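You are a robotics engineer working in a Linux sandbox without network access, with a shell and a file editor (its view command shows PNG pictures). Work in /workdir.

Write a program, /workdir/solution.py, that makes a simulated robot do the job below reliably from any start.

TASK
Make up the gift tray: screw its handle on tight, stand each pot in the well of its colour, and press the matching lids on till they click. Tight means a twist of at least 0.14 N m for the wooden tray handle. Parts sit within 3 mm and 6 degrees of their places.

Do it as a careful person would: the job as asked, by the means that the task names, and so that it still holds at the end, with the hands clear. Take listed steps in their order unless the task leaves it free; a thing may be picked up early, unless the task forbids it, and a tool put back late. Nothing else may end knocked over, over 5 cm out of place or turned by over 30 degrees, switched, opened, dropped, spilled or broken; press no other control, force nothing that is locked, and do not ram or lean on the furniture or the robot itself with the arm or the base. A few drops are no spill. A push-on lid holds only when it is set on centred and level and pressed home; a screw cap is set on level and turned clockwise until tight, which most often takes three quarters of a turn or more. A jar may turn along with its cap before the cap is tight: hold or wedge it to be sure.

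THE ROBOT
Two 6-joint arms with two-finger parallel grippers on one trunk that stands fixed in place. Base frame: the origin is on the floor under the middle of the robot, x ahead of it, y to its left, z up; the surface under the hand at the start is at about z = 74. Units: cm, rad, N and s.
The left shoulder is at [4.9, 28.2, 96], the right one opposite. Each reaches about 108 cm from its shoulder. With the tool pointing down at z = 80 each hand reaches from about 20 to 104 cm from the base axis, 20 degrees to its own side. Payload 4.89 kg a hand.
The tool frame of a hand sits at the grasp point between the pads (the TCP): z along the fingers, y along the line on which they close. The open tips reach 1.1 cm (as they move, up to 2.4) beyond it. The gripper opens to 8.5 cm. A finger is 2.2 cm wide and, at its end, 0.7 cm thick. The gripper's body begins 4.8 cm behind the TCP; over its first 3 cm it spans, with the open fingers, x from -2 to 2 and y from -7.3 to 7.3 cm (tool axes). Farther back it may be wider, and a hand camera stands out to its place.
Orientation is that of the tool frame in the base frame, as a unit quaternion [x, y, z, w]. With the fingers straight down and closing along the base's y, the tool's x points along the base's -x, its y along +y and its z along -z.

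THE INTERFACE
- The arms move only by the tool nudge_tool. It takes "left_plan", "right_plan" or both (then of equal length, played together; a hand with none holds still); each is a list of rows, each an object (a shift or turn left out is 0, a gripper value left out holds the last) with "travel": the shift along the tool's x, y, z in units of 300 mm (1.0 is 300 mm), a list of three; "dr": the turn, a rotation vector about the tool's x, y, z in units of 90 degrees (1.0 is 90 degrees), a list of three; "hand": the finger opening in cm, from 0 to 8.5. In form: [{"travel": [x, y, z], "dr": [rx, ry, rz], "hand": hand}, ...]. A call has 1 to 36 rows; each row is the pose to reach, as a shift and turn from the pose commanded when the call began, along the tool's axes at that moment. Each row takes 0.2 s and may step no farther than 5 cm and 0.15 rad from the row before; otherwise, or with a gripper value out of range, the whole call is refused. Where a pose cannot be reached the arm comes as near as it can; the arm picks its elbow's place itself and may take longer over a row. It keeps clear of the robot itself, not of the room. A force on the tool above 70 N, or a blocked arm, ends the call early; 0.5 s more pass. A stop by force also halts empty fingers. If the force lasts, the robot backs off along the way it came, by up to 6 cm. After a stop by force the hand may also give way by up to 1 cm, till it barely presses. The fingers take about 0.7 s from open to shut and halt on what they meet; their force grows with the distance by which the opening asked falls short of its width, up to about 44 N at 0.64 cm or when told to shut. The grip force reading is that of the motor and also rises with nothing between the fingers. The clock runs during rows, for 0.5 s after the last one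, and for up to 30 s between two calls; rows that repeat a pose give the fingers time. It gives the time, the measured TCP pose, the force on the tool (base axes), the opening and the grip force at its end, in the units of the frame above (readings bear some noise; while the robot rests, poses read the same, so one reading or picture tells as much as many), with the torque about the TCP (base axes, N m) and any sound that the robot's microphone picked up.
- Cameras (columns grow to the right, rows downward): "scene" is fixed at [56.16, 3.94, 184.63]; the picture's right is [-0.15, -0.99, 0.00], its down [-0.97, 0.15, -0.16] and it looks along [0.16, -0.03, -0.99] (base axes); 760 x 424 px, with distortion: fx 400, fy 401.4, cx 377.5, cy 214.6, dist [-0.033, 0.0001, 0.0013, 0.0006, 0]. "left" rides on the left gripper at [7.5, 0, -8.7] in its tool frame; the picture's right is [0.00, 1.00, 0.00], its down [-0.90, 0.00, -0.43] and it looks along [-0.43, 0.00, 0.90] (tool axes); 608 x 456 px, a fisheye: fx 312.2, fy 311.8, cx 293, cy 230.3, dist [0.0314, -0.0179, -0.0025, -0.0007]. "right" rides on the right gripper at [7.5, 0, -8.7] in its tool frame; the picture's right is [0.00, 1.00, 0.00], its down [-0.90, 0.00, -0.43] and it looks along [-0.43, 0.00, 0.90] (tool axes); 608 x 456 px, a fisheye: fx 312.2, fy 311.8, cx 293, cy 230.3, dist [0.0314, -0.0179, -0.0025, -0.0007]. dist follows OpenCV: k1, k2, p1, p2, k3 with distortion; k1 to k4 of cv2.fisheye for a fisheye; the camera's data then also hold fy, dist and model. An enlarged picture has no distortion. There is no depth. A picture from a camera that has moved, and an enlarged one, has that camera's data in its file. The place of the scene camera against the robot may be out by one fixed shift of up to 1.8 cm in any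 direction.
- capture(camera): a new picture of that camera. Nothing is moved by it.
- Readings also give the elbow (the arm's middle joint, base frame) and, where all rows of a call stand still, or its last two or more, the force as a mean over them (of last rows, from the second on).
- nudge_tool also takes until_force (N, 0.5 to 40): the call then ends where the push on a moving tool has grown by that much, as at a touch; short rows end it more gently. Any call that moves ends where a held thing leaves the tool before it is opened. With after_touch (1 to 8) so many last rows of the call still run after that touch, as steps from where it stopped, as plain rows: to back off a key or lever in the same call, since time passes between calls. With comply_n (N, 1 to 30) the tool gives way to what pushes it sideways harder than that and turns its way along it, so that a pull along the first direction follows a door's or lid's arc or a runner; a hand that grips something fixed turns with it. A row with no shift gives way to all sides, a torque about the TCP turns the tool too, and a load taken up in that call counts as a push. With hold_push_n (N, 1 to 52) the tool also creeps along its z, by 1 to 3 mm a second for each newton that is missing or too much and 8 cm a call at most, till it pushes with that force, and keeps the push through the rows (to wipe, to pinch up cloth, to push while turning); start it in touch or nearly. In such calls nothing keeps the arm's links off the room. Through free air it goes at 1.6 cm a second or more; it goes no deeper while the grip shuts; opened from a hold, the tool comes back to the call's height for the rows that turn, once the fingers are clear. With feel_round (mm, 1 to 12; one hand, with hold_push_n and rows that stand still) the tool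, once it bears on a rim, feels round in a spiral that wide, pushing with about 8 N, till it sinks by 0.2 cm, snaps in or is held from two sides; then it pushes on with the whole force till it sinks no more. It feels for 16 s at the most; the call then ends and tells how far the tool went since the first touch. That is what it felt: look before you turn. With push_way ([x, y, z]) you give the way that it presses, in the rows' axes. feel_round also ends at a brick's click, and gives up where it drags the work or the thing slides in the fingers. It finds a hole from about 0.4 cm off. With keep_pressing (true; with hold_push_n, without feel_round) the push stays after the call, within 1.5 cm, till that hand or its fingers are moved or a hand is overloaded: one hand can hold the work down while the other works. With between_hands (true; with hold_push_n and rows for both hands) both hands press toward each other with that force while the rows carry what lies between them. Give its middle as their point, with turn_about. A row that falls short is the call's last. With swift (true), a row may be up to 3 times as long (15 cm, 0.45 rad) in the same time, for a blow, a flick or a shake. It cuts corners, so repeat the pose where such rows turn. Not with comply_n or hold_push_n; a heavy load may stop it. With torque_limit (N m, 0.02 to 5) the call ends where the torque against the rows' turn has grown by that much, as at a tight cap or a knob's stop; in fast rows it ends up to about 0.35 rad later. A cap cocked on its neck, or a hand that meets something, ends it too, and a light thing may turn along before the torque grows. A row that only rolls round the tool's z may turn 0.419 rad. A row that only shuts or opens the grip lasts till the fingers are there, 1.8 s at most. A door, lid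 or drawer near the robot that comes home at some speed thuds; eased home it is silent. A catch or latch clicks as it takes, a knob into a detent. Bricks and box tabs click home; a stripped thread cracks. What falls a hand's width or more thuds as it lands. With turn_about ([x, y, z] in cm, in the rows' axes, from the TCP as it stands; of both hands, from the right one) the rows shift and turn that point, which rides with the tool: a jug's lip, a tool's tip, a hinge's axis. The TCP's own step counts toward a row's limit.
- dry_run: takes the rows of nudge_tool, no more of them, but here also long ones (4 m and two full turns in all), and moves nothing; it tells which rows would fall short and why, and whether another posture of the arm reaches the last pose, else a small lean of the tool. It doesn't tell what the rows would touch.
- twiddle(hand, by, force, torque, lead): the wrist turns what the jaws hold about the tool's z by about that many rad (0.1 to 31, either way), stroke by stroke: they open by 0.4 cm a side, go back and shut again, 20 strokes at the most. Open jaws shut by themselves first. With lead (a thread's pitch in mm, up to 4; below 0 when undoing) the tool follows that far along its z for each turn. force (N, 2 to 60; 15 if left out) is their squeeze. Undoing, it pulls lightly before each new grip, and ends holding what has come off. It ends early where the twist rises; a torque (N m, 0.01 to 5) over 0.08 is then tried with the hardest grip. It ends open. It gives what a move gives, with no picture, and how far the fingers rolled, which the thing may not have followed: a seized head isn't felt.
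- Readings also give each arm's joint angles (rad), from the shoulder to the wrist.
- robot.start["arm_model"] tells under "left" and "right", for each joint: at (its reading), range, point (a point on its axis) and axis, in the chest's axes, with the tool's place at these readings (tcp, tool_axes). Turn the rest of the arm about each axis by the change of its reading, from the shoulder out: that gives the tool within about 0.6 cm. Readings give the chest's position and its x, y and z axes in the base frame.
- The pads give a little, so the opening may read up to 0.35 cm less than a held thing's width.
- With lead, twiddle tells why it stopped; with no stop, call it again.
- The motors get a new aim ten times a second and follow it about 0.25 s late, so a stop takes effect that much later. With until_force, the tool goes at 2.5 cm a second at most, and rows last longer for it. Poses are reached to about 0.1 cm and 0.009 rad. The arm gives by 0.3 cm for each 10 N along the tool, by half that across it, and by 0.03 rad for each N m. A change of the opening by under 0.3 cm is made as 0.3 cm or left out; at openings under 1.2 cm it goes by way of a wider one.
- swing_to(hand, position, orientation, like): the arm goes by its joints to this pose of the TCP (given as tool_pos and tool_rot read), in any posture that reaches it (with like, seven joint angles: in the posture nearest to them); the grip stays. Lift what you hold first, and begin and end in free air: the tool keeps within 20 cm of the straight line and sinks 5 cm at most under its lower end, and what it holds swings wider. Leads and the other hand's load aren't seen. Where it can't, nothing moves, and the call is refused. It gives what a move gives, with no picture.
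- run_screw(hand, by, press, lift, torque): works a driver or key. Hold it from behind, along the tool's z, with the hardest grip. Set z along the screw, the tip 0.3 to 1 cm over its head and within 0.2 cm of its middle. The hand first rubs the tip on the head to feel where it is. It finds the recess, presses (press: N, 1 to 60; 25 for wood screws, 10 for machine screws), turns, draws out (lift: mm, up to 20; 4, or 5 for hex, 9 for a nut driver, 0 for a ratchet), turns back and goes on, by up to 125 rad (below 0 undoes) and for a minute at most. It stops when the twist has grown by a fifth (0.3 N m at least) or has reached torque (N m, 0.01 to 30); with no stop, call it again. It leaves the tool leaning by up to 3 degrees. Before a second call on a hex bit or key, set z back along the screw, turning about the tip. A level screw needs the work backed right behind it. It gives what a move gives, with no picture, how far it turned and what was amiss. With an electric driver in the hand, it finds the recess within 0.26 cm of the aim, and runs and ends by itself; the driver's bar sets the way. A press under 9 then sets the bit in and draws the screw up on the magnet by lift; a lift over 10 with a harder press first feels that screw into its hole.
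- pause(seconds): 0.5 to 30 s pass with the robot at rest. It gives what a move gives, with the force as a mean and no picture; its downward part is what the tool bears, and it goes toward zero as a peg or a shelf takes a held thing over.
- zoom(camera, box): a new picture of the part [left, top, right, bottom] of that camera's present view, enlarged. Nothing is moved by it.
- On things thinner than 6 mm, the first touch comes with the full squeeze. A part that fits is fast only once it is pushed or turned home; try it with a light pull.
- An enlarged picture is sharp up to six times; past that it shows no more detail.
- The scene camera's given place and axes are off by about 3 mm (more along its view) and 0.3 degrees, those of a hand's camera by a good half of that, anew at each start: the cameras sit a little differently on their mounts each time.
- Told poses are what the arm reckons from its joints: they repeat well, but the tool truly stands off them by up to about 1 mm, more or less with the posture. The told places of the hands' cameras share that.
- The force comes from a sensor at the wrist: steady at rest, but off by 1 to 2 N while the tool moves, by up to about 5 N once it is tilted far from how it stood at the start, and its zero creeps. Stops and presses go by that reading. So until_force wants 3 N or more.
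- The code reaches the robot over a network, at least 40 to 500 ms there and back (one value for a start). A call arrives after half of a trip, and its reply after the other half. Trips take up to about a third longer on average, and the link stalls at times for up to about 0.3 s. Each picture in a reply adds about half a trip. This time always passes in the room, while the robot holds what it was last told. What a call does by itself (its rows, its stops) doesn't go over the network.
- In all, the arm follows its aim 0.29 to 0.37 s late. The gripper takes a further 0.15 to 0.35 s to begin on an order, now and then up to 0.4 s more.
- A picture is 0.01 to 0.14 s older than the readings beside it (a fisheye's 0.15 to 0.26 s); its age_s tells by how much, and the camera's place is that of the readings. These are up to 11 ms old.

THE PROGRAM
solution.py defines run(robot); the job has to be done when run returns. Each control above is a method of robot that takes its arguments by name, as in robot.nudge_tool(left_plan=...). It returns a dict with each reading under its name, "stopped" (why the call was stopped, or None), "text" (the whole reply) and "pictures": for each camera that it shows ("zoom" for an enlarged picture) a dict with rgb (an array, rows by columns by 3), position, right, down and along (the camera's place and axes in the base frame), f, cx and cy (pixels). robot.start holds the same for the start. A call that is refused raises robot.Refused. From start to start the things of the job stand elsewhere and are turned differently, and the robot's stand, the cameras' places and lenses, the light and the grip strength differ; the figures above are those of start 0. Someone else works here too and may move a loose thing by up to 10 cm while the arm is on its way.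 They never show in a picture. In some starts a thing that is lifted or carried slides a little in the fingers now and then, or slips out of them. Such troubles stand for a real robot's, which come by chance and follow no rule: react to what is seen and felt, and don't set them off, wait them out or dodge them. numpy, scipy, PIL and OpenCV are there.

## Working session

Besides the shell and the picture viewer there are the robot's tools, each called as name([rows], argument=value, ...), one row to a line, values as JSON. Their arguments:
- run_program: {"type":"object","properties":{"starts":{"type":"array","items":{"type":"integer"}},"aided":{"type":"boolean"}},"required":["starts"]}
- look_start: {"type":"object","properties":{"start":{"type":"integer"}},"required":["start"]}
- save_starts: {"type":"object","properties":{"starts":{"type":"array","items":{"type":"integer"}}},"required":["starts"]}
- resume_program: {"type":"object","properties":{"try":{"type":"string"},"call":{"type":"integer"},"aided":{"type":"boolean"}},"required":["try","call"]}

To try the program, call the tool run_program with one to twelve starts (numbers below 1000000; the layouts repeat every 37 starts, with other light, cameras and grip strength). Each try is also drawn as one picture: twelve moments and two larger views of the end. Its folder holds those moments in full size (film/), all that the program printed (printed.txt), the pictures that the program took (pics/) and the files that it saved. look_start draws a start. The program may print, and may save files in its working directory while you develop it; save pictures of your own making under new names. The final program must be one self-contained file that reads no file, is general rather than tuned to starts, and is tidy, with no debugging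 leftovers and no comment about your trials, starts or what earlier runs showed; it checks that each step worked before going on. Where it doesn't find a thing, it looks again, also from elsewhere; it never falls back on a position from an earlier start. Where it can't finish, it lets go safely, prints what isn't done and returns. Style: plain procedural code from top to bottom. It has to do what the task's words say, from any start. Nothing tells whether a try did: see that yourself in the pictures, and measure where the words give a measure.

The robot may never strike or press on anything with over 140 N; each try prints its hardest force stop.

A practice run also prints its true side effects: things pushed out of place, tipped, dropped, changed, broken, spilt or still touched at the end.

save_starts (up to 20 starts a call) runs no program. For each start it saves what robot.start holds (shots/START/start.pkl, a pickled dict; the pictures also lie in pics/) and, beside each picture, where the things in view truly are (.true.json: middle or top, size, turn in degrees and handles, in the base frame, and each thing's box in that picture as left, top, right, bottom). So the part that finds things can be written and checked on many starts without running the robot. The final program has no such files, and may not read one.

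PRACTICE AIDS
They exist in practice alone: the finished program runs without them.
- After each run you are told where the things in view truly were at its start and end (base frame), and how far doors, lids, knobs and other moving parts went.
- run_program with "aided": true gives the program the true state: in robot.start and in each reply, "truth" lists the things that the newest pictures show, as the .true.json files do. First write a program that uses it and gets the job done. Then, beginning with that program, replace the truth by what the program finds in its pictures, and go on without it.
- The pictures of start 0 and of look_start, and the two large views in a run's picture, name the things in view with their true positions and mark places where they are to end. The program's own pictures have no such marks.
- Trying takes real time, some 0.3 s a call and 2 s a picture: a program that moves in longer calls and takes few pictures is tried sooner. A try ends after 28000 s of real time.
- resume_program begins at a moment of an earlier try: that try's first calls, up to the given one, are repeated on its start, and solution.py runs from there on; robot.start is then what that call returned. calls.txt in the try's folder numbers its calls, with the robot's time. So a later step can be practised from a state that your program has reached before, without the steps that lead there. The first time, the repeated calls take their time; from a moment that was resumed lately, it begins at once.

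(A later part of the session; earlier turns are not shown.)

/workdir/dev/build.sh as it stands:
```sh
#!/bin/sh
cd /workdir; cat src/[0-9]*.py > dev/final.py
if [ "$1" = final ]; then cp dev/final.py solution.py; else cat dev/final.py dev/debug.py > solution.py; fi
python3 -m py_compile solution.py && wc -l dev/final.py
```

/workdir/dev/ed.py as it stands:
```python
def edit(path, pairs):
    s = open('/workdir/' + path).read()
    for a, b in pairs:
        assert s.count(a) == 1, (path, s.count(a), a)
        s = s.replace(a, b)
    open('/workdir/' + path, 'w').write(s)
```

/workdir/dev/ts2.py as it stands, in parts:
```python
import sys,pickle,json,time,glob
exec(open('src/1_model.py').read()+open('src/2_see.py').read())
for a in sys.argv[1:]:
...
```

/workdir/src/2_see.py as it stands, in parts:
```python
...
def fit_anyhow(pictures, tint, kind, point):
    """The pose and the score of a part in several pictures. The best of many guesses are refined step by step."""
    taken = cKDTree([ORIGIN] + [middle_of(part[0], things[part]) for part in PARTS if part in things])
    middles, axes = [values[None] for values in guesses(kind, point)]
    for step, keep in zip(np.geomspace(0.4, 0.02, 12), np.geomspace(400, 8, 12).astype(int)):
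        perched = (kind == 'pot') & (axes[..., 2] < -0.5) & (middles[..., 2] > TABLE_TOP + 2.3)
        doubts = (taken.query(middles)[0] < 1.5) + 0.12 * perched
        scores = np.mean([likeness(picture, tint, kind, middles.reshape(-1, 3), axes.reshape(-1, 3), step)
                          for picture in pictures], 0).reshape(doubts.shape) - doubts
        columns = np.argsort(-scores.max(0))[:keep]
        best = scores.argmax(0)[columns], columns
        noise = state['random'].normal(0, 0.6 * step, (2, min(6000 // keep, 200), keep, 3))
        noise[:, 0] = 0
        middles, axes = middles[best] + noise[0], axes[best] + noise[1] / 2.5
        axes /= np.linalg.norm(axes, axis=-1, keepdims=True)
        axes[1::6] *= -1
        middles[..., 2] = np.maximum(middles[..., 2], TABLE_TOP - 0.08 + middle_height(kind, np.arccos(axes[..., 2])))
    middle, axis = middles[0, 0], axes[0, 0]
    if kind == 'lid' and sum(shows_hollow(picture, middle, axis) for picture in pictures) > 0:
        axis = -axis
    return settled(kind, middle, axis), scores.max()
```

```bash
cd /workdir && cat src/5_job.py; cat dev/refit.py
```

```text
# ---------------------------------------------------------------- planning

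def fingertip(tilt, gap=0):
    """The pose of a hand whose lowest edge rests on the origin."""
    return DOWN @ turn(Y, tilt) @ shift([1.1 * np.sign(tilt), 0, -finger_reach(gap)])


def grasps(kind, last):
    """Tool poses in a part's own frame, each with a cost. Only some suit the last move, that to its seat."""
    def grasp(height, tilt, bite, roll=0.0):
        return (shift(height * Z) @ DOWN @ turn(Y, np.radians(tilt)) @ turn(Z, roll)
                @ shift((bite - finger_reach(WIDTH[kind])) * Z))

    if kind == 'handle':
        tilts = (-55, -45, -65) if last else (-90, -70, -110, -55, 110, 125, 135, -45, 90)
        options = [(grasp(8.55, tilt, bite), 0.1 * rank + 2 * (bite < 0.5))
                   for rank, tilt in enumerate(tilts) for bite in (0.85, 0.3)]
        return options + [(grasp(0.85, tilt, 0.8), 4) for tilt in (-110, -90, -70, 70, 90, 110) if not last]
    tilts = (0, 8, -8, 15, -15, 22, -22, 30)
    if kind == 'pot':
        options = [(grasp(3.3, tilt, 1.25), max(tilt / 38, -tilt / 19)) for tilt in tilts]
        if not last:
            options += [(grasp(height, tilt, bite), cost) for tilt in range(-135, 136, 15)
                        for height, bite, cost in ((2.6, 1.1, 1), (3.4, 0.5, 2.5))]
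            options += [(grasp(2.12, 90, 1.0, roll), 4) for roll in (np.pi / 2, -np.pi / 2)]
        return options
    options = []
    for tilt in np.radians(tilts if last else tilts + (45, -45, 56, 60, 64)):
        slope = abs(np.sin(tilt))
        corner = np.sign(tilt) * (1.1 - 0.8 * slope - slope ** 2)
        options.append((shift([corner, 0, 0.17]) @ fingertip(tilt, WIDTH[kind]), max(1.5 * tilt, -3 * tilt)))
    return options + [(shift(LENGTH[kind] * Z) @ DOWN @ pose, cost) for pose, cost in options if not last]


def ways_to_take(part, source, last):
    """The ways to take hold of a part in this pose, the cheapest first: the cost, the hand and the grasp."""
    ways = []
    for side, (grasp, cost) in itertools.product(SIDES, grasps(part[0], last)):
        room_cost, spin = best_pose(side, source @ SPINS @ grasp, OPENING[part[0]], [part])
        ways.append((cost + room_cost, side, SPINS[spin] @ grasp))
    return sorted((way for way in ways if way[0] < np.inf), key=lambda way: way[0])


def best_way(part, ways, target):
    """Of these ways to take a part, the cheapest that also serves to put it down in the target pose."""
    best = np.inf, None, None
    for cost, side, grasp in ways:
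        if cost < best[0]:
            cost += best_pose(side, target @ SPINS @ grasp, OPENING[part[0]], [part])[0]
            best = min(best, (cost, side, grasp), key=lambda way: way[0])
    return best


def way_to_seat(part, source):
    return best_way(part, ways_to_take(part, source, True), seat(part))


def free_spots(part, stances):
    """Poses on the bare table for a part to wait in, the roomiest and handiest first."""
    grid = shift(place(things['table']) + [(x, y, 0) for x in np.arange(4, 40, 3) for y in np.arange(-39, 40, 3)])
    poses = (grid[:, None] @ stances).reshape(-1, 4, 4)
    inside = room_on_table(placed(poses, OUTLINE[part[0]])).min(1)
    room = clearances(shift(-7 * Z) @ poses, OUTLINE[part[0]], [part])[:, 2:].min(1)
    reach = np.max([np.linalg.norm(place(poses) - arm_base(side), axis=1) for side in SIDES], 0)
    order = np.argsort(np.maximum(reach - 85, 0) / 5 + apart(poses, things[part]) / 30
                       - np.minimum(room, 5) - np.minimum(inside, 7) / 2)
    return poses[order[(room[order] > 1.2) & (inside[order] > 3)]][:60 * len(stances)]


def plan_relay(part):
    """A way to a spot on the table where the part lies better: the cost, the hand, the grasp and the spot."""
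    ways, options = ways_to_take(part, things[part], False), []
    for rank, stances in enumerate(STANCES[part[0]]):
        if options or rank and slant(stances[0]) > slant(things[part]) + 0.8:
            break
        for spot in free_spots(part, stances):
            cost, side, grasp = best_way(part, ways, spot)
            if cost < np.inf:
                cost += 50 if rank else way_to_seat(part, spot)[0]
            if cost < np.inf:
                options.append((cost, side, grasp, spot))
            if len(options) == 12:
                break
    return min(options, key=lambda option: option[0], default=(np.inf, None, None, None))


# ---------------------------------------------------------------- handling

def pick_up(side, part, grasp):
    kind = part[0]
    park(other(side))
    travel(side, things[part] @ grasp)
    set_fingers(side, OPENING[kind])
    see_part(side, look(side, whole(part)), part, 1.8)
    goal = things[part] @ grasp
    follow(side, [shift((place(tool(side))[2] - place(goal)[2]) * Z) @ goal])
    if (lower(side, goal, 0, 0.4) or 0) > 0.3:
        raise RuntimeError('the fingers met something above the %s %s' % part[::-1])
    see_part(side, look(side, whole(part)), part, 0.6)
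    if apart(things[part] @ grasp, tool(side)) > 0.15:
        follow(side, [things[part] @ grasp], touch=4)
    by_its_ends = abs(grasp[2, 1]) > 0.5
    set_fingers(side, SQUEEZE[kind] - 0.35 * by_its_ends)
    if not holds(side, kind):
        raise RuntimeError('the fingers missed the %s %s' % part[::-1])
    held = np.linalg.inv(tool(side)) @ things[part]
    loads[side] = part, shift(-middle_of(kind, held)[1] * Y) @ held
    seated.discard(part)


def target_of(part):
    if part[0] == 'lid':
        return things['pot', part[1]] @ shift((SEAT_HEIGHT['lid'] - SEAT_HEIGHT['pot']) * Z)
    return seat(part)


def pose_to_put(side, target):
    """The tool pose that puts the held part into the target pose, or None where the hand has no room."""
    part, held = loads[side]
    poses = target @ SPINS @ np.linalg.inv(held)
    cost, spin = best_pose(side, poses, OPENING[part[0]], [part])
    return poses[spin] if cost < np.inf else None


def let_go(side):
    part = unload(side)
    set_fingers(side, OPENING[part[0]])
    if part == HANDLE:
        follow(side, [tool(side) @ shift(-4 * Z)])


def lay_down(side, spots):
    """Puts the held part on the first of these spots that leaves the hand room, or else right below."""
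    goals = (pose_to_put(side, spot) for spot in spots)
    goal = next((goal for goal in goals if goal is not None), None)
    if goal is None:
        goal = shift((TABLE_TOP - whole(*in_hand(side)[0])[..., 2].min()) * Z) @ tool(side)
    travel(side, shift(CARRY_HEIGHT * Z) @ goal)
    lower(side, goal, 1.2, place(tool(side))[2] - place(goal)[2])
    let_go(side)


def pose_to_seat(side):
    goal = pose_to_put(side, target_of(loads[side][0]))
    if goal is None:
        raise RuntimeError('there is no room to set down the %s %s' % loads[side][0][::-1])
    return goal


def set_down(side):
    """Sets the held part on its seat, and lets go once it has sunk all the way."""
    part = loads[side][0]
    kind = part[0]
    for ahead, aside in ((0, 0), (0.15, 0), (-0.15, 0), (0, 0.15), (0, -0.15), (0.3, 0), (-0.3, 0)):
        goal = pose_to_seat(side)
        if kind == 'lid':
            travel(side, goal @ shift([-3.5, 0, -2.6]))
            picture = look(side, whole(*in_hand(side)[0]), whole(('pot', part[1])))
            see_load(side, picture)
            see_part(side, picture, ('pot', part[1]), 0.9)
        else:
            travel(side, shift(HOVER[kind] * Z) @ goal)
            picture = look(side, whole(*in_hand(side)[0]), whole(part, seat(part))[0], placed(things['tray'], DOTS))
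            see_load(side, picture)
            see_tray(side, picture)
        goal = pose_to_seat(side)
        goal = shift(ahead * np.cross(Z, goal[:3, 1]) + aside * goal[:3, 1]) @ goal
        travel(side, shift(HOVER[kind] * Z) @ goal)
        height = lower(side, goal, 0.8, 1.8)
        if height is None or height > (0.7 if part == HANDLE else 0.45):
            continue
        if part == HANDLE:
            see_load(side, look(side, whole(*in_hand(side)[0])))
        if part != HANDLE or apart(in_hand(side)[0][1], seat(part)) < 1:
            let_go(side)
            return
    raise RuntimeError('the %s %s does not go down into its place' % part[::-1])


def check_seat(side, part):
    """Looks whether a part that was let go sits in its place."""
    target = target_of(part)
    travel(side, tool(side))
    picture = look(side, whole(part, target))
    pose, score = match(picture, LOOKS[part[0]], target, level(0.9) + [(Z, 0.3)])
    things[part] = shift((place(pose) - place(target)) * [1, 1, 0]) @ target
    if score < 0.28 or apart(pose, target) > (0.7 if part == HANDLE else 0.35):
        raise RuntimeError('the %s %s does not sit in its place' % part[::-1])
    seated.add(part)


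def bring(part):
    """Takes a part to its seat, by way of spots on the table where no one grasp serves both ends."""
    if not ways_to_take(part, seat(part), True):
        raise RuntimeError('the place of the %s %s is not free' % part[::-1])
    for _ in range(5):
        plans = [(*way_to_seat(part, things[part]), None)]
        if plans[0][0] > 6:
            plans.append(plan_relay(part))
        cost, side, grasp, spot = min(plans, key=lambda plan: plan[0])
        if cost == np.inf:
            break
        pick_up(side, part, grasp)
        if spot is None:
            set_down(side)
            check_seat(side, part)
            return
        lay_down(side, [spot])
        find_closely(part)
    raise RuntimeError('there is no way to bring the %s %s to its place' % part[::-1])


def screw_tight():
    """One hand holds the tray down by its rim while the other screws the handle home."""
    rim = things['tray'] @ turn(Z, np.radians(np.arange(22.5, 360, 45))) @ shift(11.3 * X) @ turn(Z, np.pi)
    over_knob = shift(9.5 * Z) @ SPINS @ DOWN
    options = []
    for side in SIDES:
        fingertips = rim[(rim[:, 1, 3] - things['tray'][1, 3]) * SIDES[side] < -3] @ fingertip(np.radians(-30))
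        hold_cost, k = best_pose(other(side), shift(0.5 * Z) @ fingertips, 0)
        cost, spin = best_pose(side, things['tray'] @ over_knob, OPENING['handle'], [HANDLE])
        options.append((cost + hold_cost / 4, side, fingertips[k], over_knob[spin]))
    cost, side, hold, grasp = min(options, key=lambda option: option[0])
    if cost == np.inf:
        raise RuntimeError('the handle is out of reach')
    holder = other(side)
    park(side)
    set_fingers(holder, 0)
    travel(holder, hold)
    height = lower(holder, hold, 0.8, 0.8)
    if height is None or height > 0.6:
        raise RuntimeError('the rim of the tray is not where it was')
    press(holder, 20)
    set_fingers(side, OPENING['handle'] + 0.6)
    travel(side, shift(4.5 * Z) @ things['tray'] @ grasp)
    see_tray(side, look(side, placed(things['tray'], TRAY_NEAR)))
    goal = things['tray'] @ grasp
    follow(side, [shift(4.5 * Z) @ goal])
    if lower(side, goal, 0, 0.2) is not None:
        raise RuntimeError('the fingers met something above the handle')
    stops = 0
    for _ in range(8):
        reply = act('twiddle', hand=side, by=12, force=15, torque=0.25, lead=0.8)
        stops = stops + 1 if 'torque asked' in str(reply['stopped']) else 0
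        if stops == 2:
            break
    set_fingers(side, OPENING['handle'] + 0.6)
    follow(side, [shift(5 * Z) @ tool(side)])
    park(side)
    follow(holder, [shift(5 * Z) @ tool(holder)])
    if stops < 2:
        seated.discard(HANDLE)
        raise RuntimeError('the handle does not get tight')


def press_home(part):
    """Presses on the middle of a lid with the shut fingers, harder and harder, until it clicks."""
    top = things[part] @ shift(LENGTH['lid'] * Z)
    options = []
    for side, tilt in itertools.product(SIDES, np.radians((0, 10, -10, 20, -20, 30))):
        poses = top @ SPINS @ fingertip(tilt)
        cost, spin = best_pose(side, poses, 0, [part, ('pot', part[1])])
        options.append((cost + 2 * abs(tilt) + apart(tool(side), top) / 10, side, poses[spin]))
    cost, side, goal = min(options, key=lambda option: option[0])
    if cost == np.inf:
        raise RuntimeError('the %s lid is out of reach' % part[1])
    park(other(side))
    set_fingers(side, 0)
    travel(side, goal)
    height = lower(side, goal, 0.8, 0.6)
    for force in (12, 20, 30, 40, 52):
        if part not in done and height is not None and height < 0.6:
            press(side, force)
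    follow(side, [shift(3 * Z) @ tool(side)])
    if part not in done:
        seated.discard(part)
        raise RuntimeError('the %s lid does not click' % part[1])


def fit_part(part):
    state['part'] = part
    if part not in seated:
        bring(part)
    if part == HANDLE:
        screw_tight()
    elif part[0] == 'lid' and part not in done:
        press_home(part)
    done.add(part)


def clear_hands():
    """Puts down whatever is still held, opens the fingers and takes both arms away."""
    for side in SIDES:
        if side in loads:
            part = loads[side][0]
            lay_down(side, np.vstack([free_spots(part, stances) for stances in STANCES[part[0]]]))
        if finger_gap(side) < OPENING['pot'] - 0.3:
            set_fingers(side, OPENING['pot'])
        park(side)


def take_stock(doubtful):
    """Finds everything anew, and looks closely at the parts that may not lie as they seem to from afar."""
    clear_hands()
    survey()
    for part in PARTS:
        if part not in things or part in doubtful - seated:
            find_closely(part)
    if apart(things[HANDLE], seat(HANDLE)) < 0.7 and slant(things[HANDLE]) < 0.3:
        things[HANDLE] = seat(HANDLE)
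        seated.add(HANDLE)


def run(robot):
    for record in (state, things, loads, seated, done):
        record.clear()
    state.update(robot=robot, reading=robot.start, part=HANDLE, asked={}, before={}, hints={}, tints={},
                 random=np.random.default_rng(0), offset={side: ORIGIN for side in SIDES},
                 error={side: np.eye(4) for side in SIDES},
                 lens={side: posed(robot.start['pictures'][side]) for side in SIDES})
    for side in SIDES:
        state['lens'][side]['mount'] = np.linalg.inv(tool(side)) @ state['lens'][side]['pose']

    troubles = RuntimeError, LookupError, ValueError, robot.Refused
    failures, stock_taken = Counter(), False
    while len(done) < len(PARTS) and failures.total() < 30 and max(failures.values(), default=0) < 10:
        waiting = [part for part in PARTS if part not in done]
        part = min((part for part in waiting if part[0] == waiting[0][0]), key=lambda part: failures[part] // 3)
        try:
            if not stock_taken:
                take_stock({HANDLE, *failures})
                stock_taken = True
            fit_part(part)
        except troubles as trouble:
            print('Trouble:', trouble)
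            failures[part] += 5 if isinstance(trouble, LookupError) else 1
            stock_taken = False

    for _ in range(3):
        try:
            clear_hands()
            break
        except troubles as trouble:
            print('Trouble while letting go:', trouble)
    undone = ['%s %s' % part[::-1] for part in PARTS if part not in done]
    print('Not done: ' + ', '.join(undone) if undone else 'The gift tray is made up.')
import sys,pickle,numpy as np,cv2
sys.path.insert(0,'/workdir/dev'); import final as F
from multiprocessing import Pool
def one(f):
    d=pickle.load(open(f,'rb')); F.things.clear(); F.things.update(d['things']); F.state.update(d['state'],random=np.random.default_rng(1))
    pics=[dict(p,rgb=cv2.imdecode(p['rgb'],1)) for p in d['pics']]
    pose,score=F.fit_anyhow(pics,d['tint'],d['kind'],d['point'])
    return '%s %s was %.2f %s sl %.0f | now %.2f %s sl %.0f'%(f[-26:],d['part'][1],d['score'],np.round(F.middle_of(d['kind'],d['pose']),1),np.degrees(F.slant(d['pose'])),score,np.round(F.middle_of(d['kind'],pose),1),np.degrees(F.slant(pose)))
for l in Pool(4).map(one,sys.argv[1:]): print(l)
```

View /workdir/runs/033_start85/f0486_pot.jpg

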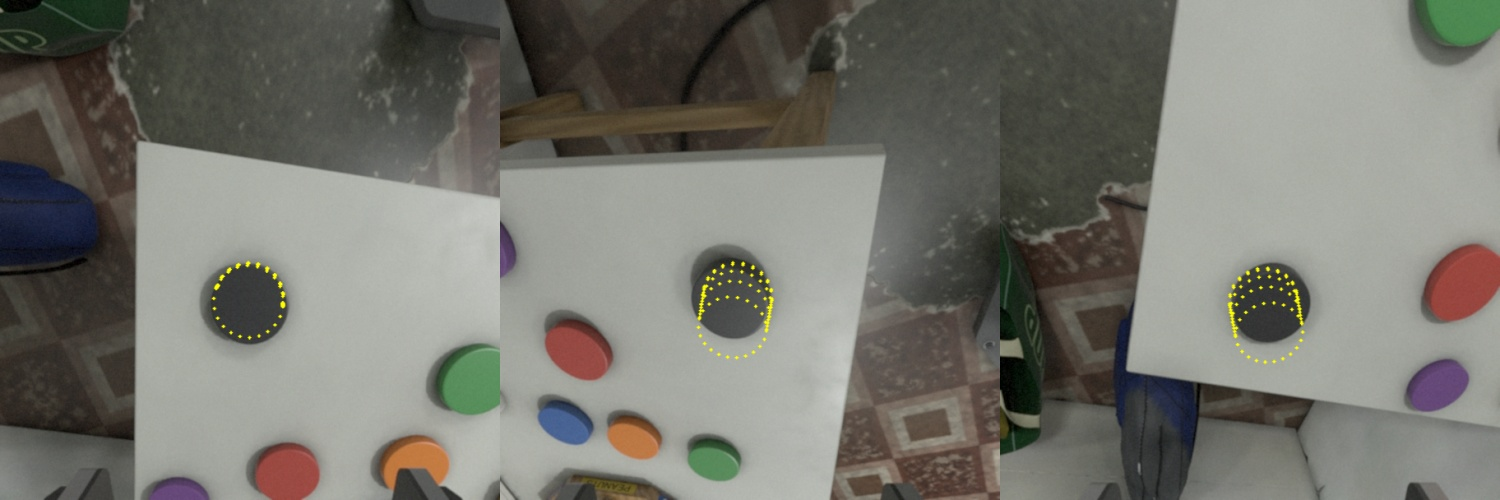

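```bash
cd /workdir && cp -r src old/src_v6 && python - <<'E'
import sys; sys.path.insert(0,'dev')
from ed import edit
edit('src/2_see.py',[("doubts = (taken.query(middles)[0] < 1.5) + 0.12 * perched","doubts = (taken.query(middles)[0] < (2.5 if kind == 'pot' else 1.5)) + 0.12 * perched")])
E
dev/build.sh final && time python dev/refit.py runs/033_start85/f0*_pot.pk runs/030_start82/f0621_pot.pk
```

```text
1342 dev/final.py
s/033_start85/f0161_pot.pk purple was 0.15 [66.5  7.  76.8] sl 27 | now 0.10 [55.7  9.5 76.2] sl 87
s/033_start85/f0170_pot.pk purple was 0.40 [93.6 -0.9 77.4] sl 62 | now 0.41 [93.6 -0.9 77.4] sl 62
s/033_start85/f0266_pot.pk blue was 0.48 [75.5 -1.  77.5] sl 56 | now 0.48 [75.5 -1.  77.5] sl 56
s/033_start85/f0277_pot.pk blue was 0.52 [75.4 -1.  77.6] sl 57 | now 0.52 [75.4 -1.  77.6] sl 57
s/033_start85/f0286_pot.pk black was 0.24 [ 66.2 -37.1  76.2] sl 177 | now 0.23 [ 65.6 -37.4  76.6] sl 20
s/033_start85/f0295_pot.pk black was 0.27 [ 66.1 -36.8  76.3] sl 175 | now 0.21 [ 66.3 -35.7  76.9] sl 35
s/033_start85/f0307_pot.pk black was 0.50 [65.3  6.6 76.1] sl 0 | now 0.50 [65.4  6.6 76.1] sl 0
s/033_start85/f0365_pot.pk blue was 0.07 [ 68.7 -20.4  76.8] sl 31 | now 0.07 [ 68.7 -20.4  76.8] sl 31
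s/033_start85/f0373_pot.pk blue was 0.45 [77.6 -6.9 77.5] sl 59 | now 0.45 [77.6 -6.9 77.5] sl 59
s/033_start85/f0396_pot.pk blue was 0.52 [ 65.  -10.8  76.1] sl 0 | now 0.52 [ 65.  -10.8  76.1] sl 0
s/033_start85/f0477_pot.pk black was 0.24 [ 65.8 -36.9  76.3] sl 174 | now 0.24 [ 65.3 -36.5  76.5] sl 16
s/033_start85/f0486_pot.pk black was 0.28 [ 66.  -37.   76.3] sl 174 | now 0.21 [ 65.6 -36.1  76.8] sl 30
s/033_start85/f0496_pot.pk black was 0.62 [78.2  5.6 76.9] sl 2 | now 0.62 [78.2  5.6 76.8] sl 2
s/033_start85/f0577_pot.pk orange was 0.48 [69.7 20.8 76.1] sl 0 | now 0.48 [69.7 20.8 76.1] sl 0
s/030_start82/f0621_pot.pk green was 0.20 [62.7 16.8 76.1] sl 179 | now 0.33 [62.7 16.8 76.1] sl 179
real	2m9.063s
user	3m33.125s
sys	0m38.101s
```

```bash
cd /workdir && cmp solution.py dev/final.py && grep -nE "truth|open\(|debug|imwrite|pickle" solution.py; tail -5 solution.py; md5sum solution.py
```

```text
            break
        except troubles as trouble:
            print('Trouble while letting go:', trouble)
    undone = ['%s %s' % part[::-1] for part in PARTS if part not in done]
    print('Not done: ' + ', '.join(undone) if undone else 'The gift tray is made up.')
641ac7847712529a00c6b0ece3f6dbd3  solution.py
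```

run_program(starts=[20,21,22,23,24,25,26,27,28,29], aided=false)

```text
start 20: the program ran to its end; ended at 1207 s after 504 calls; force stops 0; side effects: none; picture: runs/034_start20/film.png
truly, at the start (base frame, cm): wooden gift tray middle [85.5, -6.5, 75.7], turned -90.0 degrees; red band pot middle [85.7, 30.1, 76.1], turned -105.0 degrees; blue band pot middle [68.0, -0.2, 76.1], turned -72.0 degrees; yellow band pot middle [82.7, 21.1, 76.1], turned -85.0 degrees; purple band pot middle [72.1, 20.6, 76.1], turned 101.0 degrees; green band pot middle [70.4, 33.2, 76.1], turned 7.0 degrees; orange band pot middle [73.6, 12.2, 76.1], turned 14.0 degrees; white band pot middle [92.6, 11.6, 76.1], turned -179.0 degrees; black band pot middle [84.9, 11.3, 76.1], turned 107.0 degrees; red pot lid middle [69.8, -36.5, 74.6], turned -178.0 degrees; blue pot lid middle [68.0, -44.9, 74.6], turned 168.0 degrees; yellow pot lid middle [97.0, -25.1, 74.6], turned 113.0 degrees; purple pot lid middle [98.5, -34.6, 74.6], turned -165.0 degrees; green pot lid middle [68.8, -28.0, 74.6], turned 172.0 degrees; orange pot lid middle [67.3, -16.5, 74.6], turned 157.0 degrees; white pot lid middle [77.2, -40.5, 74.6], turned -94.0 degrees
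truly, at the end (base frame, cm): wooden gift tray middle [85.5, -6.6, 75.7], turned -90.0 degrees; red band pot middle [77.1, -6.5, 76.8], turned -117.0 degrees; blue band pot middle [79.4, -12.4, 76.8], turned -29.0 degrees; yellow band pot middle [85.4, -15.0, 76.8], turned -101.0 degrees; purple band pot middle [91.4, -12.5, 76.8], turned 29.0 degrees; green band pot middle [94.0, -6.6, 76.8], turned 32.0 degrees; orange band pot middle [91.4, -0.6, 76.8], turned -65.0 degrees; white band pot middle [85.6, 1.8, 76.8], turned -95.0 degrees; black band pot middle [79.6, -0.4, 76.8], turned 54.0 degrees; red pot lid middle [77.1, -6.5, 78.6], turned 174.0 degrees; blue pot lid middle [79.4, -12.4, 78.6], turned 115.0 degrees; yellow pot lid middle [85.4, -15.0, 78.6], turned 149.0 degrees; purple pot lid middle [91.4, -12.5, 78.6], turned -141.0 degrees; green pot lid middle [94.0, -6.6, 78.6], turned 40.0 degrees; orange pot lid middle [91.4, -0.6, 78.6], turned 89.0 degrees; white pot lid middle [85.6, 1.8, 78.6], turned 39.0 degrees
Trouble: the orange pot is not where it was
The gift tray is made up.

start 21: the program ran to its end; ended at 1190 s after 508 calls; force stops 0; side effects: none; picture: runs/034_start21/film.png
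truly, at the start (base frame, cm): wooden gift tray middle [83.3, -12.3, 75.7], turned -88.0 degrees; red band pot middle [76.0, 15.6, 76.1], turned -106.0 degrees; blue band pot middle [68.0, 12.0, 76.1], turned -10.0 degrees; yellow band pot middle [86.2, 17.1, 76.1], turned -8.0 degrees; purple band pot middle [72.2, 24.3, 76.1], turned 133.0 degrees; green band pot middle [94.1, 18.8, 76.1], turned -22.0 degrees; orange band pot middle [64.1, 19.7, 76.1], turned 111.0 degrees; white band pot middle [68.2, 4.3, 76.1], turned -177.0 degrees; black band pot middle [80.9, 8.1, 76.1], turned -104.0 degrees; red pot lid middle [95.6, -49.3, 74.6], turned -46.0 degrees; blue pot lid middle [86.0, -31.3, 74.6], turned 173.0 degrees; yellow pot lid middle [63.5, -13.5, 74.6], turned 148.0 degrees; purple pot lid middle [84.0, -40.3, 74.6], turned 13.0 degrees; green pot lid middle [75.0, -33.3, 74.6], turned -165.0 degrees; orange pot lid middle [64.9, -23.7, 74.6], turned -24.0 degrees; white pot lid middle [65.7, -41.0, 74.6], turned -30.0 degrees
truly, at the end (base frame, cm): wooden gift tray middle [83.3, -12.4, 75.7], turned -88.0 degrees; red band pot middle [74.7, -12.5, 76.8], turned -104.0 degrees; blue band pot middle [77.5, -18.5, 76.8], turned -76.0 degrees; yellow band pot middle [83.5, -20.8, 76.8], turned -2.0 degrees; purple band pot middle [89.4, -18.3, 76.8], turned 149.0 degrees; green band pot middle [91.6, -12.2, 76.8], turned -38.0 degrees; orange band pot middle [89.0, -6.3, 76.8], turned 53.0 degrees; white band pot middle [83.0, -4.0, 76.8], turned 168.0 degrees; black band pot middle [77.1, -6.5, 76.8], turned -162.0 degrees; red pot lid middle [74.7, -12.5, 78.6], turned -84.0 degrees; blue pot lid middle [77.5, -18.5, 78.6], turned 110.0 degrees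; yellow pot lid middle [83.5, -20.8, 78.6], turned 134.0 degrees; purple pot lid middle [89.4, -18.3, 78.6], turned 50.0 degrees; green pot lid middle [91.6, -12.2, 78.6], turned 133.0 degrees; orange pot lid middle [89.0, -6.3, 78.6], turned -62.0 degrees; white pot lid middle [83.0, -4.0, 78.6], turned -56.0 degrees
The gift tray is made up.

start 22: the program ran to its end; ended at 1396 s after 592 calls; force stops 0; side effects: none; picture: runs/034_start22/film.png
truly, at the start (base frame, cm): wooden gift tray middle [82.5, 8.0, 75.7], turned -89.0 degrees; red band pot middle [92.8, 35.6, 76.1], turned 98.0 degrees; blue band pot middle [72.0, 41.3, 76.1], turned -148.0 degrees; yellow band pot middle [84.4, 37.5, 76.1], turned -91.0 degrees; purple band pot middle [64.2, 40.7, 76.1], turned 155.0 degrees; green band pot middle [80.6, 44.9, 76.1], turned -118.0 degrees; orange band pot middle [74.6, 30.5, 76.1], turned -120.0 degrees; white band pot middle [84.6, 27.5, 76.1], turned -103.0 degrees; black band pot middle [65.7, 21.3, 76.1], turned -3.0 degrees; red pot lid middle [64.7, 2.0, 74.6], turned 89.0 degrees; blue pot lid middle [63.6, 9.4, 74.6], turned 172.0 degrees; yellow pot lid middle [93.4, -13.9, 74.6], turned -140.0 degrees; purple pot lid middle [87.5, -23.1, 74.6], turned -88.0 degrees; green pot lid middle [65.7, -9.8, 74.6], turned -59.0 degrees; orange pot lid middle [79.2, -18.7, 74.6], turned 151.0 degrees; white pot lid middle [68.6, -22.9, 74.6], turned -142.0 degrees
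truly, at the end (base frame, cm): wooden gift tray middle [82.5, 8.2, 75.7], turned -89.0 degrees; red band pot middle [74.0, 8.0, 76.8], turned 33.0 degrees; blue band pot middle [76.6, 2.1, 76.8], turned 150.0 degrees; yellow band pot middle [82.6, -0.4, 76.8], turned -10.0 degrees; purple band pot middle [88.6, 2.2, 76.8], turned -133.0 degrees; green band pot middle [91.0, 8.4, 76.8], turned 168.0 degrees; orange band pot middle [88.4, 14.2, 76.8], turned -30.0 degrees; white band pot middle [82.3, 16.6, 76.8], turned -165.0 degrees; black band pot middle [76.4, 14.0, 76.8], turned -59.0 degrees; red pot lid middle [74.0, 8.0, 78.6], turned 38.0 degrees; blue pot lid middle [76.6, 2.1, 78.6], turned -151.0 degrees; yellow pot lid middle [82.6, -0.4, 78.6], turned -130.0 degrees; purple pot lid middle [88.6, 2.2, 78.6], turned -23.0 degrees; green pot lid middle [91.0, 8.4, 78.6], turned -32.0 degrees; orange pot lid middle [88.4, 14.2, 78.6], turned 172.0 degrees; white pot lid middle [82.3, 16.6, 78.6], turned 60.0 degrees
Trouble: the wooden handle slipped out of the fingers
Trouble: the purple pot is not where it was
The gift tray is made up.

start 23: the program ran to its end; ended at 1392 s after 588 calls; force stops 0; side effects: none; picture: runs/034_start23/film.png
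truly, at the start (base frame, cm): wooden gift tray middle [85.3, 10.7, 75.7], turned -85.0 degrees; red band pot middle [82.9, 44.0, 76.1], turned -54.0 degrees; blue band pot middle [63.8, 1.8, 76.1], turned 16.0 degrees; yellow band pot middle [84.1, 31.1, 76.1], turned -46.0 degrees; purple band pot middle [64.6, 16.3, 76.1], turned -69.0 degrees; green band pot middle [97.7, 35.0, 76.1], turned -156.0 degrees; orange band pot middle [70.0, 46.2, 76.1], turned -65.0 degrees; white band pot middle [65.0, 35.9, 76.1], turned 25.0 degrees; black band pot middle [74.2, 28.9, 76.1], turned -90.0 degrees; red pot lid middle [65.0, -20.4, 74.6], turned 164.0 degrees; blue pot lid middle [89.0, -11.2, 74.6], turned 148.0 degrees; yellow pot lid middle [102.8, -21.6, 74.6], turned 45.0 degrees; purple pot lid middle [80.3, -9.1, 74.6], turned -95.0 degrees; green pot lid middle [64.5, -8.5, 74.6], turned -145.0 degrees; orange pot lid middle [87.0, -20.5, 74.6], turned -62.0 degrees; white pot lid middle [65.1, -29.2, 74.6], turned -48.0 degrees
truly, at the end (base frame, cm): wooden gift tray middle [85.2, 10.8, 75.7], turned -85.0 degrees; red band pot middle [76.7, 10.2, 76.8], turned -126.0 degrees; blue band pot middle [79.6, 4.4, 76.8], turned -23.0 degrees; yellow band pot middle [85.8, 2.4, 76.8], turned -11.0 degrees; purple band pot middle [91.6, 5.4, 76.8], turned -25.0 degrees; green band pot middle [93.6, 11.4, 76.8], turned 157.0 degrees; orange band pot middle [90.7, 17.2, 76.8], turned 68.0 degrees; white band pot middle [84.6, 19.3, 76.8], turned -37.0 degrees; black band pot middle [78.8, 16.4, 76.8], turned -149.0 degrees; red pot lid middle [76.7, 10.2, 78.6], turned -175.0 degrees; blue pot lid middle [79.6, 4.4, 78.6], turned 100.0 degrees; yellow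 pot lid middle [85.8, 2.4, 78.6], turned 62.0 degrees; purple pot lid middle [91.6, 5.4, 78.6], turned -50.0 degrees; green pot lid middle [93.6, 11.4, 78.6], turned -120.0 degrees; orange pot lid middle [90.7, 17.2, 78.6], turned -61.0 degrees; white pot lid middle [84.6, 19.3, 78.6], turned -135.0 degrees
Trouble: the orange pot slipped out of the fingers
Trouble: the black lid slipped out of the fingers
The gift tray is made up.

start 24: the program ran to its end; ended at 1294 s after 499 calls; force stops 0; side effects: none; picture: runs/034_start24/film.png
truly, at the start (base frame, cm): wooden gift tray middle [85.7, -7.0, 75.7], turned -86.0 degrees; red band pot middle [82.3, 20.3, 76.1], turned -91.0 degrees; blue band pot middle [69.9, 10.2, 76.1], turned -86.0 degrees; yellow band pot middle [98.4, 18.2, 76.1], turned -145.0 degrees; purple band pot middle [68.1, 30.1, 76.1], turned 14.0 degrees; green band pot middle [80.2, 28.2, 76.1], turned -151.0 degrees; orange band pot middle [70.5, 17.4, 76.1], turned -76.0 degrees; white band pot middle [90.0, 16.2, 76.1], turned -94.0 degrees; black band pot middle [78.3, 12.6, 76.1], turned -157.0 degrees; red pot lid middle [98.6, -41.0, 74.6], turned -157.0 degrees; blue pot lid middle [106.5, -29.1, 74.6], turned 139.0 degrees; yellow pot lid middle [97.2, -27.3, 74.6], turned 165.0 degrees; purple pot lid middle [87.6, -35.3, 74.6], turned 61.0 degrees; green pot lid middle [78.4, -25.7, 74.6], turned -62.0 degrees; orange pot lid middle [70.0, -43.8, 74.6], turned -151.0 degrees; white pot lid middle [68.1, -21.7, 74.6], turned -90.0 degrees
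truly, at the end (base frame, cm): wooden gift tray middle [85.7, -7.2, 75.7], turned -86.0 degrees; red band pot middle [77.3, -7.7, 76.8], turned -68.0 degrees; blue band pot middle [80.1, -13.4, 76.8], turned -147.0 degrees; yellow band pot middle [86.3, -15.6, 76.8], turned -150.0 degrees; purple band pot middle [92.0, -12.9, 76.8], turned -52.0 degrees; green band pot middle [94.1, -6.6, 76.8], turned -174.0 degrees; orange band pot middle [91.2, -0.9, 76.8], turned -125.0 degrees; white band pot middle [85.2, 1.2, 76.8], turned -150.0 degrees; black band pot middle [79.4, -1.5, 76.8], turned 147.0 degrees; red pot lid middle [77.3, -7.7, 78.6], turned 162.0 degrees; blue pot lid middle [80.1, -13.4, 78.6], turned -122.0 degrees; yellow pot lid middle [86.3, -15.6, 78.6], turned -159.0 degrees; purple pot lid middle [92.0, -12.9, 78.6], turned 109.0 degrees; green pot lid middle [94.1, -6.6, 78.6], turned -99.0 degrees; orange pot lid middle [91.2, -0.9, 78.6], turned -152.0 degrees; white pot lid middle [85.2, 1.2, 78.6], turned 14.0 degrees
The gift tray is made up.

start 25: the program ran to its end; ended at 1532 s after 543 calls; force stops 0; side effects: none; picture: runs/034_start25/film.png
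truly, at the start (base frame, cm): wooden gift tray middle [84.5, 6.9, 75.7], turned 9.0 degrees; red band pot middle [74.8, 35.8, 76.1], turned 179.0 degrees; blue band pot middle [78.5, 26.4, 76.1], turned -24.0 degrees; yellow band pot middle [82.0, 35.3, 76.1], turned -53.0 degrees; purple band pot middle [65.7, 31.7, 76.1], turned 114.0 degrees; green band pot middle [81.8, 46.9, 76.1], turned -170.0 degrees; orange band pot middle [97.9, 41.8, 76.1], turned 76.0 degrees; white band pot middle [94.3, 26.2, 76.1], turned 16.0 degrees; black band pot middle [63.9, 17.4, 76.1], turned 94.0 degrees; red pot lid middle [64.8, -19.9, 74.6], turned -130.0 degrees; blue pot lid middle [63.4, 2.8, 74.6], turned 92.0 degrees; yellow pot lid middle [96.1, -27.1, 74.6], turned -134.0 degrees; purple pot lid middle [84.1, -23.0, 74.6], turned -170.0 degrees; green pot lid middle [64.0, -9.0, 74.6], turned 165.0 degrees; orange pot lid middle [78.8, -13.7, 74.6], turned 173.0 degrees; white pot lid middle [65.7, -30.8, 74.6], turned -91.0 degrees
truly, at the end (base frame, cm): wooden gift tray middle [84.7, 7.0, 75.7], turned 9.0 degrees; red band pot middle [86.0, -1.4, 76.8], turned 132.0 degrees; blue band pot middle [91.6, 2.0, 76.8], turned 109.0 degrees; yellow band pot middle [93.0, 8.3, 76.8], turned -109.0 degrees; purple band pot middle [89.8, 13.7, 76.8], turned 151.0 degrees; green band pot middle [83.4, 15.3, 76.8], turned -113.0 degrees; orange band pot middle [78.0, 12.1, 76.8], turned 9.0 degrees; white band pot middle [76.3, 5.7, 76.8], turned 9.0 degrees; black band pot middle [79.5, 0.2, 76.8], turned 35.0 degrees; red pot lid middle [86.0, -1.4, 78.6], turned 155.0 degrees; blue pot lid middle [91.6, 2.0, 78.6], turned -103.0 degrees; yellow pot lid middle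 [93.0, 8.3, 78.6], turned -45.0 degrees; purple pot lid middle [89.8, 13.7, 78.6], turned -177.0 degrees; green pot lid middle [83.4, 15.3, 78.6], turned -62.0 degrees; orange pot lid middle [78.0, 12.1, 78.6], turned 130.0 degrees; white pot lid middle [76.3, 5.7, 78.6], turned -122.0 degrees
Trouble: the green pot is not where it was
The gift tray is made up.

start 26: the program ran to its end; ended at 1673 s after 700 calls; force stops 0; side effects: none; picture: runs/034_start26/film.png
truly, at the start (base frame, cm): wooden gift tray middle [82.2, -12.4, 75.7], turned -87.0 degrees; red band pot middle [106.0, 15.8, 76.1], turned -33.0 degrees; blue band pot middle [62.5, -4.6, 76.1], turned 100.0 degrees; yellow band pot middle [88.9, 11.9, 76.1], turned -33.0 degrees; purple band pot middle [66.4, 5.3, 76.1], turned -144.0 degrees; green band pot middle [72.9, 28.6, 76.1], turned 11.0 degrees; orange band pot middle [64.5, 17.9, 76.1], turned 56.0 degrees; white band pot middle [79.6, 9.1, 76.1], turned -94.0 degrees; black band pot middle [62.5, -12.1, 76.1], turned -29.0 degrees; red pot lid middle [93.2, -30.5, 74.6], turned 87.0 degrees; blue pot lid middle [71.8, -30.8, 74.6], turned -69.0 degrees; yellow pot lid middle [79.1, -51.0, 74.6], turned 28.0 degrees; purple pot lid middle [80.7, -31.8, 74.6], turned 114.0 degrees; green pot lid middle [63.6, -24.5, 74.6], turned 170.0 degrees; orange pot lid middle [105.5, -44.5, 74.6], turned -159.0 degrees; white pot lid middle [63.6, -47.3, 74.6], turned 8.0 degrees
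truly, at the end (base frame, cm): wooden gift tray middle [82.3, -12.4, 75.7], turned -87.0 degrees; red band pot middle [73.9, -12.8, 76.8], turned -39.0 degrees; blue band pot middle [76.5, -18.7, 76.8], turned 42.0 degrees; yellow band pot middle [82.8, -20.8, 76.8], turned -27.0 degrees; purple band pot middle [88.6, -18.0, 76.8], turned 159.0 degrees; green band pot middle [90.8, -11.9, 76.8], turned 42.0 degrees; orange band pot middle [88.0, -6.2, 76.8], turned -9.0 degrees; white band pot middle [81.9, -4.0, 76.8], turned 1.0 degrees; black band pot middle [76.1, -6.7, 76.8], turned -75.0 degrees; red pot lid middle [73.9, -12.8, 78.6], turned 46.0 degrees; blue pot lid middle [76.5, -18.7, 78.6], turned -90.0 degrees; yellow pot lid middle [82.8, -20.8, 78.6], turned 94.0 degrees; purple pot lid middle [88.6, -18.0, 78.6], turned 90.0 degrees; green pot lid middle [90.8, -11.9, 78.6], turned 100.0 degrees; orange pot lid middle [88.0, -6.2, 78.6], turned 110.0 degrees; white pot lid middle [81.9, -4.0, 78.6], turned 105.0 degrees
Trouble: the red pot is not where it was
Trouble: the red pot is not where it was
Trouble: the red pot is not where it was
Trouble: the white lid slipped out of the fingers
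The gift tray is made up.

start 27: the program ran to its end; ended at 1371 s after 569 calls; force stops 0; side effects: none; picture: runs/034_start27/film.png
truly, at the start (base frame, cm): wooden gift tray middle [89.4, 15.6, 75.7], turned -90.0 degrees; red band pot middle [89.0, 32.5, 76.1], turned 164.0 degrees; blue band pot middle [74.1, 41.6, 76.1], turned 32.0 degrees; yellow band pot middle [97.8, 49.9, 76.1], turned -35.0 degrees; purple band pot middle [70.1, 17.4, 76.1], turned -31.0 degrees; green band pot middle [74.2, 50.3, 76.1], turned -179.0 degrees; orange band pot middle [65.1, 45.4, 76.1], turned -26.0 degrees; white band pot middle [97.1, 34.6, 76.1], turned 11.0 degrees; black band pot middle [71.5, 31.7, 76.1], turned 71.0 degrees; red pot lid middle [78.9, -13.2, 74.6], turned -22.0 degrees; blue pot lid middle [98.5, -8.1, 74.6], turned -86.0 degrees; yellow pot lid middle [100.7, -21.4, 74.6], turned -40.0 degrees; purple pot lid middle [71.5, 5.3, 74.6], turned -164.0 degrees; green pot lid middle [75.9, -3.4, 74.6], turned 125.0 degrees; orange pot lid middle [89.8, -4.3, 74.6], turned 44.0 degrees; white pot lid middle [69.5, -16.8, 74.6], turned -77.0 degrees
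truly, at the end (base frame, cm): wooden gift tray middle [89.5, 15.7, 75.7], turned -90.0 degrees; red band pot middle [81.1, 15.7, 76.8], turned 60.0 degrees; blue band pot middle [83.4, 9.8, 76.8], turned -29.0 degrees; yellow band pot middle [89.4, 7.3, 76.8], turned -16.0 degrees; purple band pot middle [95.3, 9.7, 76.8], turned -3.0 degrees; green band pot middle [97.9, 15.6, 76.8], turned -79.0 degrees; orange band pot middle [95.3, 21.6, 76.8], turned -81.0 degrees; white band pot middle [89.5, 24.1, 76.8], turned 75.0 degrees; black band pot middle [83.5, 21.6, 76.8], turned 14.0 degrees; red pot lid middle [81.1, 15.7, 78.6], turned -47.0 degrees; blue pot lid middle [83.4, 9.8, 78.6], turned -114.0 degrees; yellow pot lid middle [89.4, 7.3, 78.6], turned -36.0 degrees; purple pot lid middle [95.3, 9.7, 78.6], turned 57.0 degrees; green pot lid middle [97.9, 15.6, 78.6], turned -17.0 degrees; orange pot lid middle [95.3, 21.6, 78.6], turned 51.0 degrees; white pot lid middle [89.5, 24.1, 78.6], turned 22.0 degrees
Trouble: the place of the green lid is not free
Trouble: the place of the green lid is not free
The gift tray is made up.

start 28: the program ran to its end; ended at 1279 s after 529 calls; force stops 0; side effects: none; picture: runs/034_start28/film.png
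truly, at the start (base frame, cm): wooden gift tray middle [80.3, -0.5, 75.7], turned -179.0 degrees; red band pot middle [95.2, 24.8, 76.1], turned -156.0 degrees; blue band pot middle [61.4, -4.9, 76.1], turned -67.0 degrees; yellow band pot middle [87.0, 20.9, 76.1], turned -90.0 degrees; purple band pot middle [71.1, 21.4, 76.1], turned -176.0 degrees; green band pot middle [76.3, 30.9, 76.1], turned -179.0 degrees; orange band pot middle [62.0, 7.2, 76.1], turned -124.0 degrees; white band pot middle [79.2, 17.2, 76.1], turned -38.0 degrees; black band pot middle [84.6, 34.1, 76.1], turned -112.0 degrees; red pot lid middle [104.1, -33.4, 74.6], turned 172.0 degrees; blue pot lid middle [93.3, -24.7, 74.6], turned -146.0 degrees; yellow pot lid middle [65.2, -30.3, 74.6], turned -76.0 degrees; purple pot lid middle [93.6, -35.1, 74.6], turned 21.0 degrees; green pot lid middle [65.5, -20.7, 74.6], turned 94.0 degrees; orange pot lid middle [78.9, -28.5, 74.6], turned -150.0 degrees; white pot lid middle [63.4, -42.5, 74.6], turned -122.0 degrees
truly, at the end (base frame, cm): wooden gift tray middle [80.1, -0.5, 75.7], turned -179.0 degrees; red band pot middle [80.0, 7.9, 76.8], turned 102.0 degrees; blue band pot middle [74.0, 5.3, 76.8], turned -34.0 degrees; yellow band pot middle [71.7, -0.6, 76.8], turned -157.0 degrees; purple band pot middle [74.2, -6.5, 76.8], turned -170.0 degrees; green band pot middle [80.2, -9.0, 76.8], turned 59.0 degrees; orange band pot middle [86.3, -6.5, 76.8], turned -97.0 degrees; white band pot middle [88.5, -0.3, 76.8], turned -29.0 degrees; black band pot middle [86.0, 5.5, 76.8], turned 1.0 degrees; red pot lid middle [80.0, 7.9, 78.6], turned 136.0 degrees; blue pot lid middle [74.0, 5.3, 78.6], turned -1.0 degrees;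 yellow pot lid middle [71.7, -0.6, 78.6], turned -83.0 degrees; purple pot lid middle [74.2, -6.5, 78.6], turned -22.0 degrees; green pot lid middle [80.2, -9.0, 78.6], turned -8.0 degrees; orange pot lid middle [86.3, -6.5, 78.6], turned -69.0 degrees; white pot lid middle [88.5, -0.3, 78.6], turned 131.0 degrees
Trouble: the red lid slipped out of the fingers
The gift tray is made up.

start 29: the program ran to its end; ended at 1069 s after 462 calls; force stops 0; side effects: none; picture: runs/034_start29/film.png
truly, at the start (base frame, cm): wooden gift tray middle [81.3, 8.6, 75.7], turned -90.0 degrees; red band pot middle [93.3, 29.8, 76.1], turned 67.0 degrees; blue band pot middle [77.0, 51.0, 76.1], turned -44.0 degrees; yellow band pot middle [91.3, 42.9, 76.1], turned 27.0 degrees; purple band pot middle [83.7, 27.6, 76.1], turned -69.0 degrees; green band pot middle [66.6, 44.5, 76.1], turned 168.0 degrees; orange band pot middle [65.3, 36.1, 76.1], turned 129.0 degrees; white band pot middle [69.6, 26.1, 76.1], turned 116.0 degrees; black band pot middle [64.3, 6.3, 76.1], turned 63.0 degrees; red pot lid middle [99.3, -27.8, 74.6], turned -80.0 degrees; blue pot lid middle [89.8, -9.1, 74.6], turned -118.0 degrees; yellow pot lid middle [78.7, -10.3, 74.6], turned 168.0 degrees; purple pot lid middle [66.6, -11.6, 74.6], turned -111.0 degrees; green pot lid middle [60.9, -26.1, 74.6], turned 5.0 degrees; orange pot lid middle [68.4, -22.3, 74.6], turned 172.0 degrees; white pot lid middle [94.3, -17.9, 74.6], turned 76.0 degrees
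truly, at the end (base frame, cm): wooden gift tray middle [81.5, 8.4, 75.7], turned -90.0 degrees; red band pot middle [73.0, 8.5, 76.8], turned 6.0 degrees; blue band pot middle [75.5, 2.6, 76.8], turned -124.0 degrees; yellow band pot middle [81.4, 0.0, 76.8], turned 47.0 degrees; purple band pot middle [87.6, 2.5, 76.8], turned -38.0 degrees; green band pot middle [90.0, 8.3, 76.8], turned 84.0 degrees; orange band pot middle [87.5, 14.3, 76.8], turned -138.0 degrees; white band pot middle [81.5, 16.8, 76.8], turned 63.0 degrees; black band pot middle [75.6, 14.4, 76.8], turned -9.0 degrees; red pot lid middle [73.0, 8.5, 78.6], turned -133.0 degrees; blue pot lid middle [75.5, 2.6, 78.6], turned 158.0 degrees; yellow pot lid middle [81.4, 0.0, 78.6], turned -72.0 degrees; purple pot lid middle [87.6, 2.5, 78.6], turned 89.0 degrees; green pot lid middle [90.0, 8.3, 78.6], turned 28.0 degrees; orange pot lid middle [87.5, 14.3, 78.6], turned 168.0 degrees; white pot lid middle [81.5, 16.8, 78.6], turned 104.0 degrees
The gift tray is made up.
```

```bash
cd /workdir; ls runs/034_start27 runs/034_start27/film; ls runs/034_start27/pics | wc -l; for s in 20 21 22 23 24 25 26 27 28 29; do echo $s snaps $(grep -c snap runs/034_start$s/calls.txt) twiddle $(grep -c twiddle runs/034_start$s/calls.txt); done; grep twiddle runs/034_start27/calls.txt | cut -c1-400; head -5 runs/034_start27/calls.txt | cut -c1-300
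```

```text
runs/034_start27:
calls.txt
film
film.png
pics
printed.txt
solution.py

runs/034_start27/film:
00_0s.png
01_40s.png
02_75s.png
03_118s.png
04_196s.png
05_277s.png
06_431s.png
07_602s.png
08_830s.png
09_1084s.png
10_1204s.png
11_1371s.png
266
20 snaps 0 twiddle 4
21 snaps 0 twiddle 4
22 snaps 0 twiddle 4
23 snaps 0 twiddle 4
24 snaps 0 twiddle 4
25 snaps 0 twiddle 4
26 snaps 0 twiddle 4
27 snaps 0 twiddle 4
28 snaps 0 twiddle 4
29 snaps 0 twiddle 4
116 336.4 s twiddle
117 382.8 s twiddle
118 408.1 s twiddle
119 421.5 s twiddle
1 2.9 s nudge_tool
2 3.9 s nudge_tool
3 7.8 s nudge_tool
4 9.3 s nudge_tool
5 14.4 s nudge_tool
```

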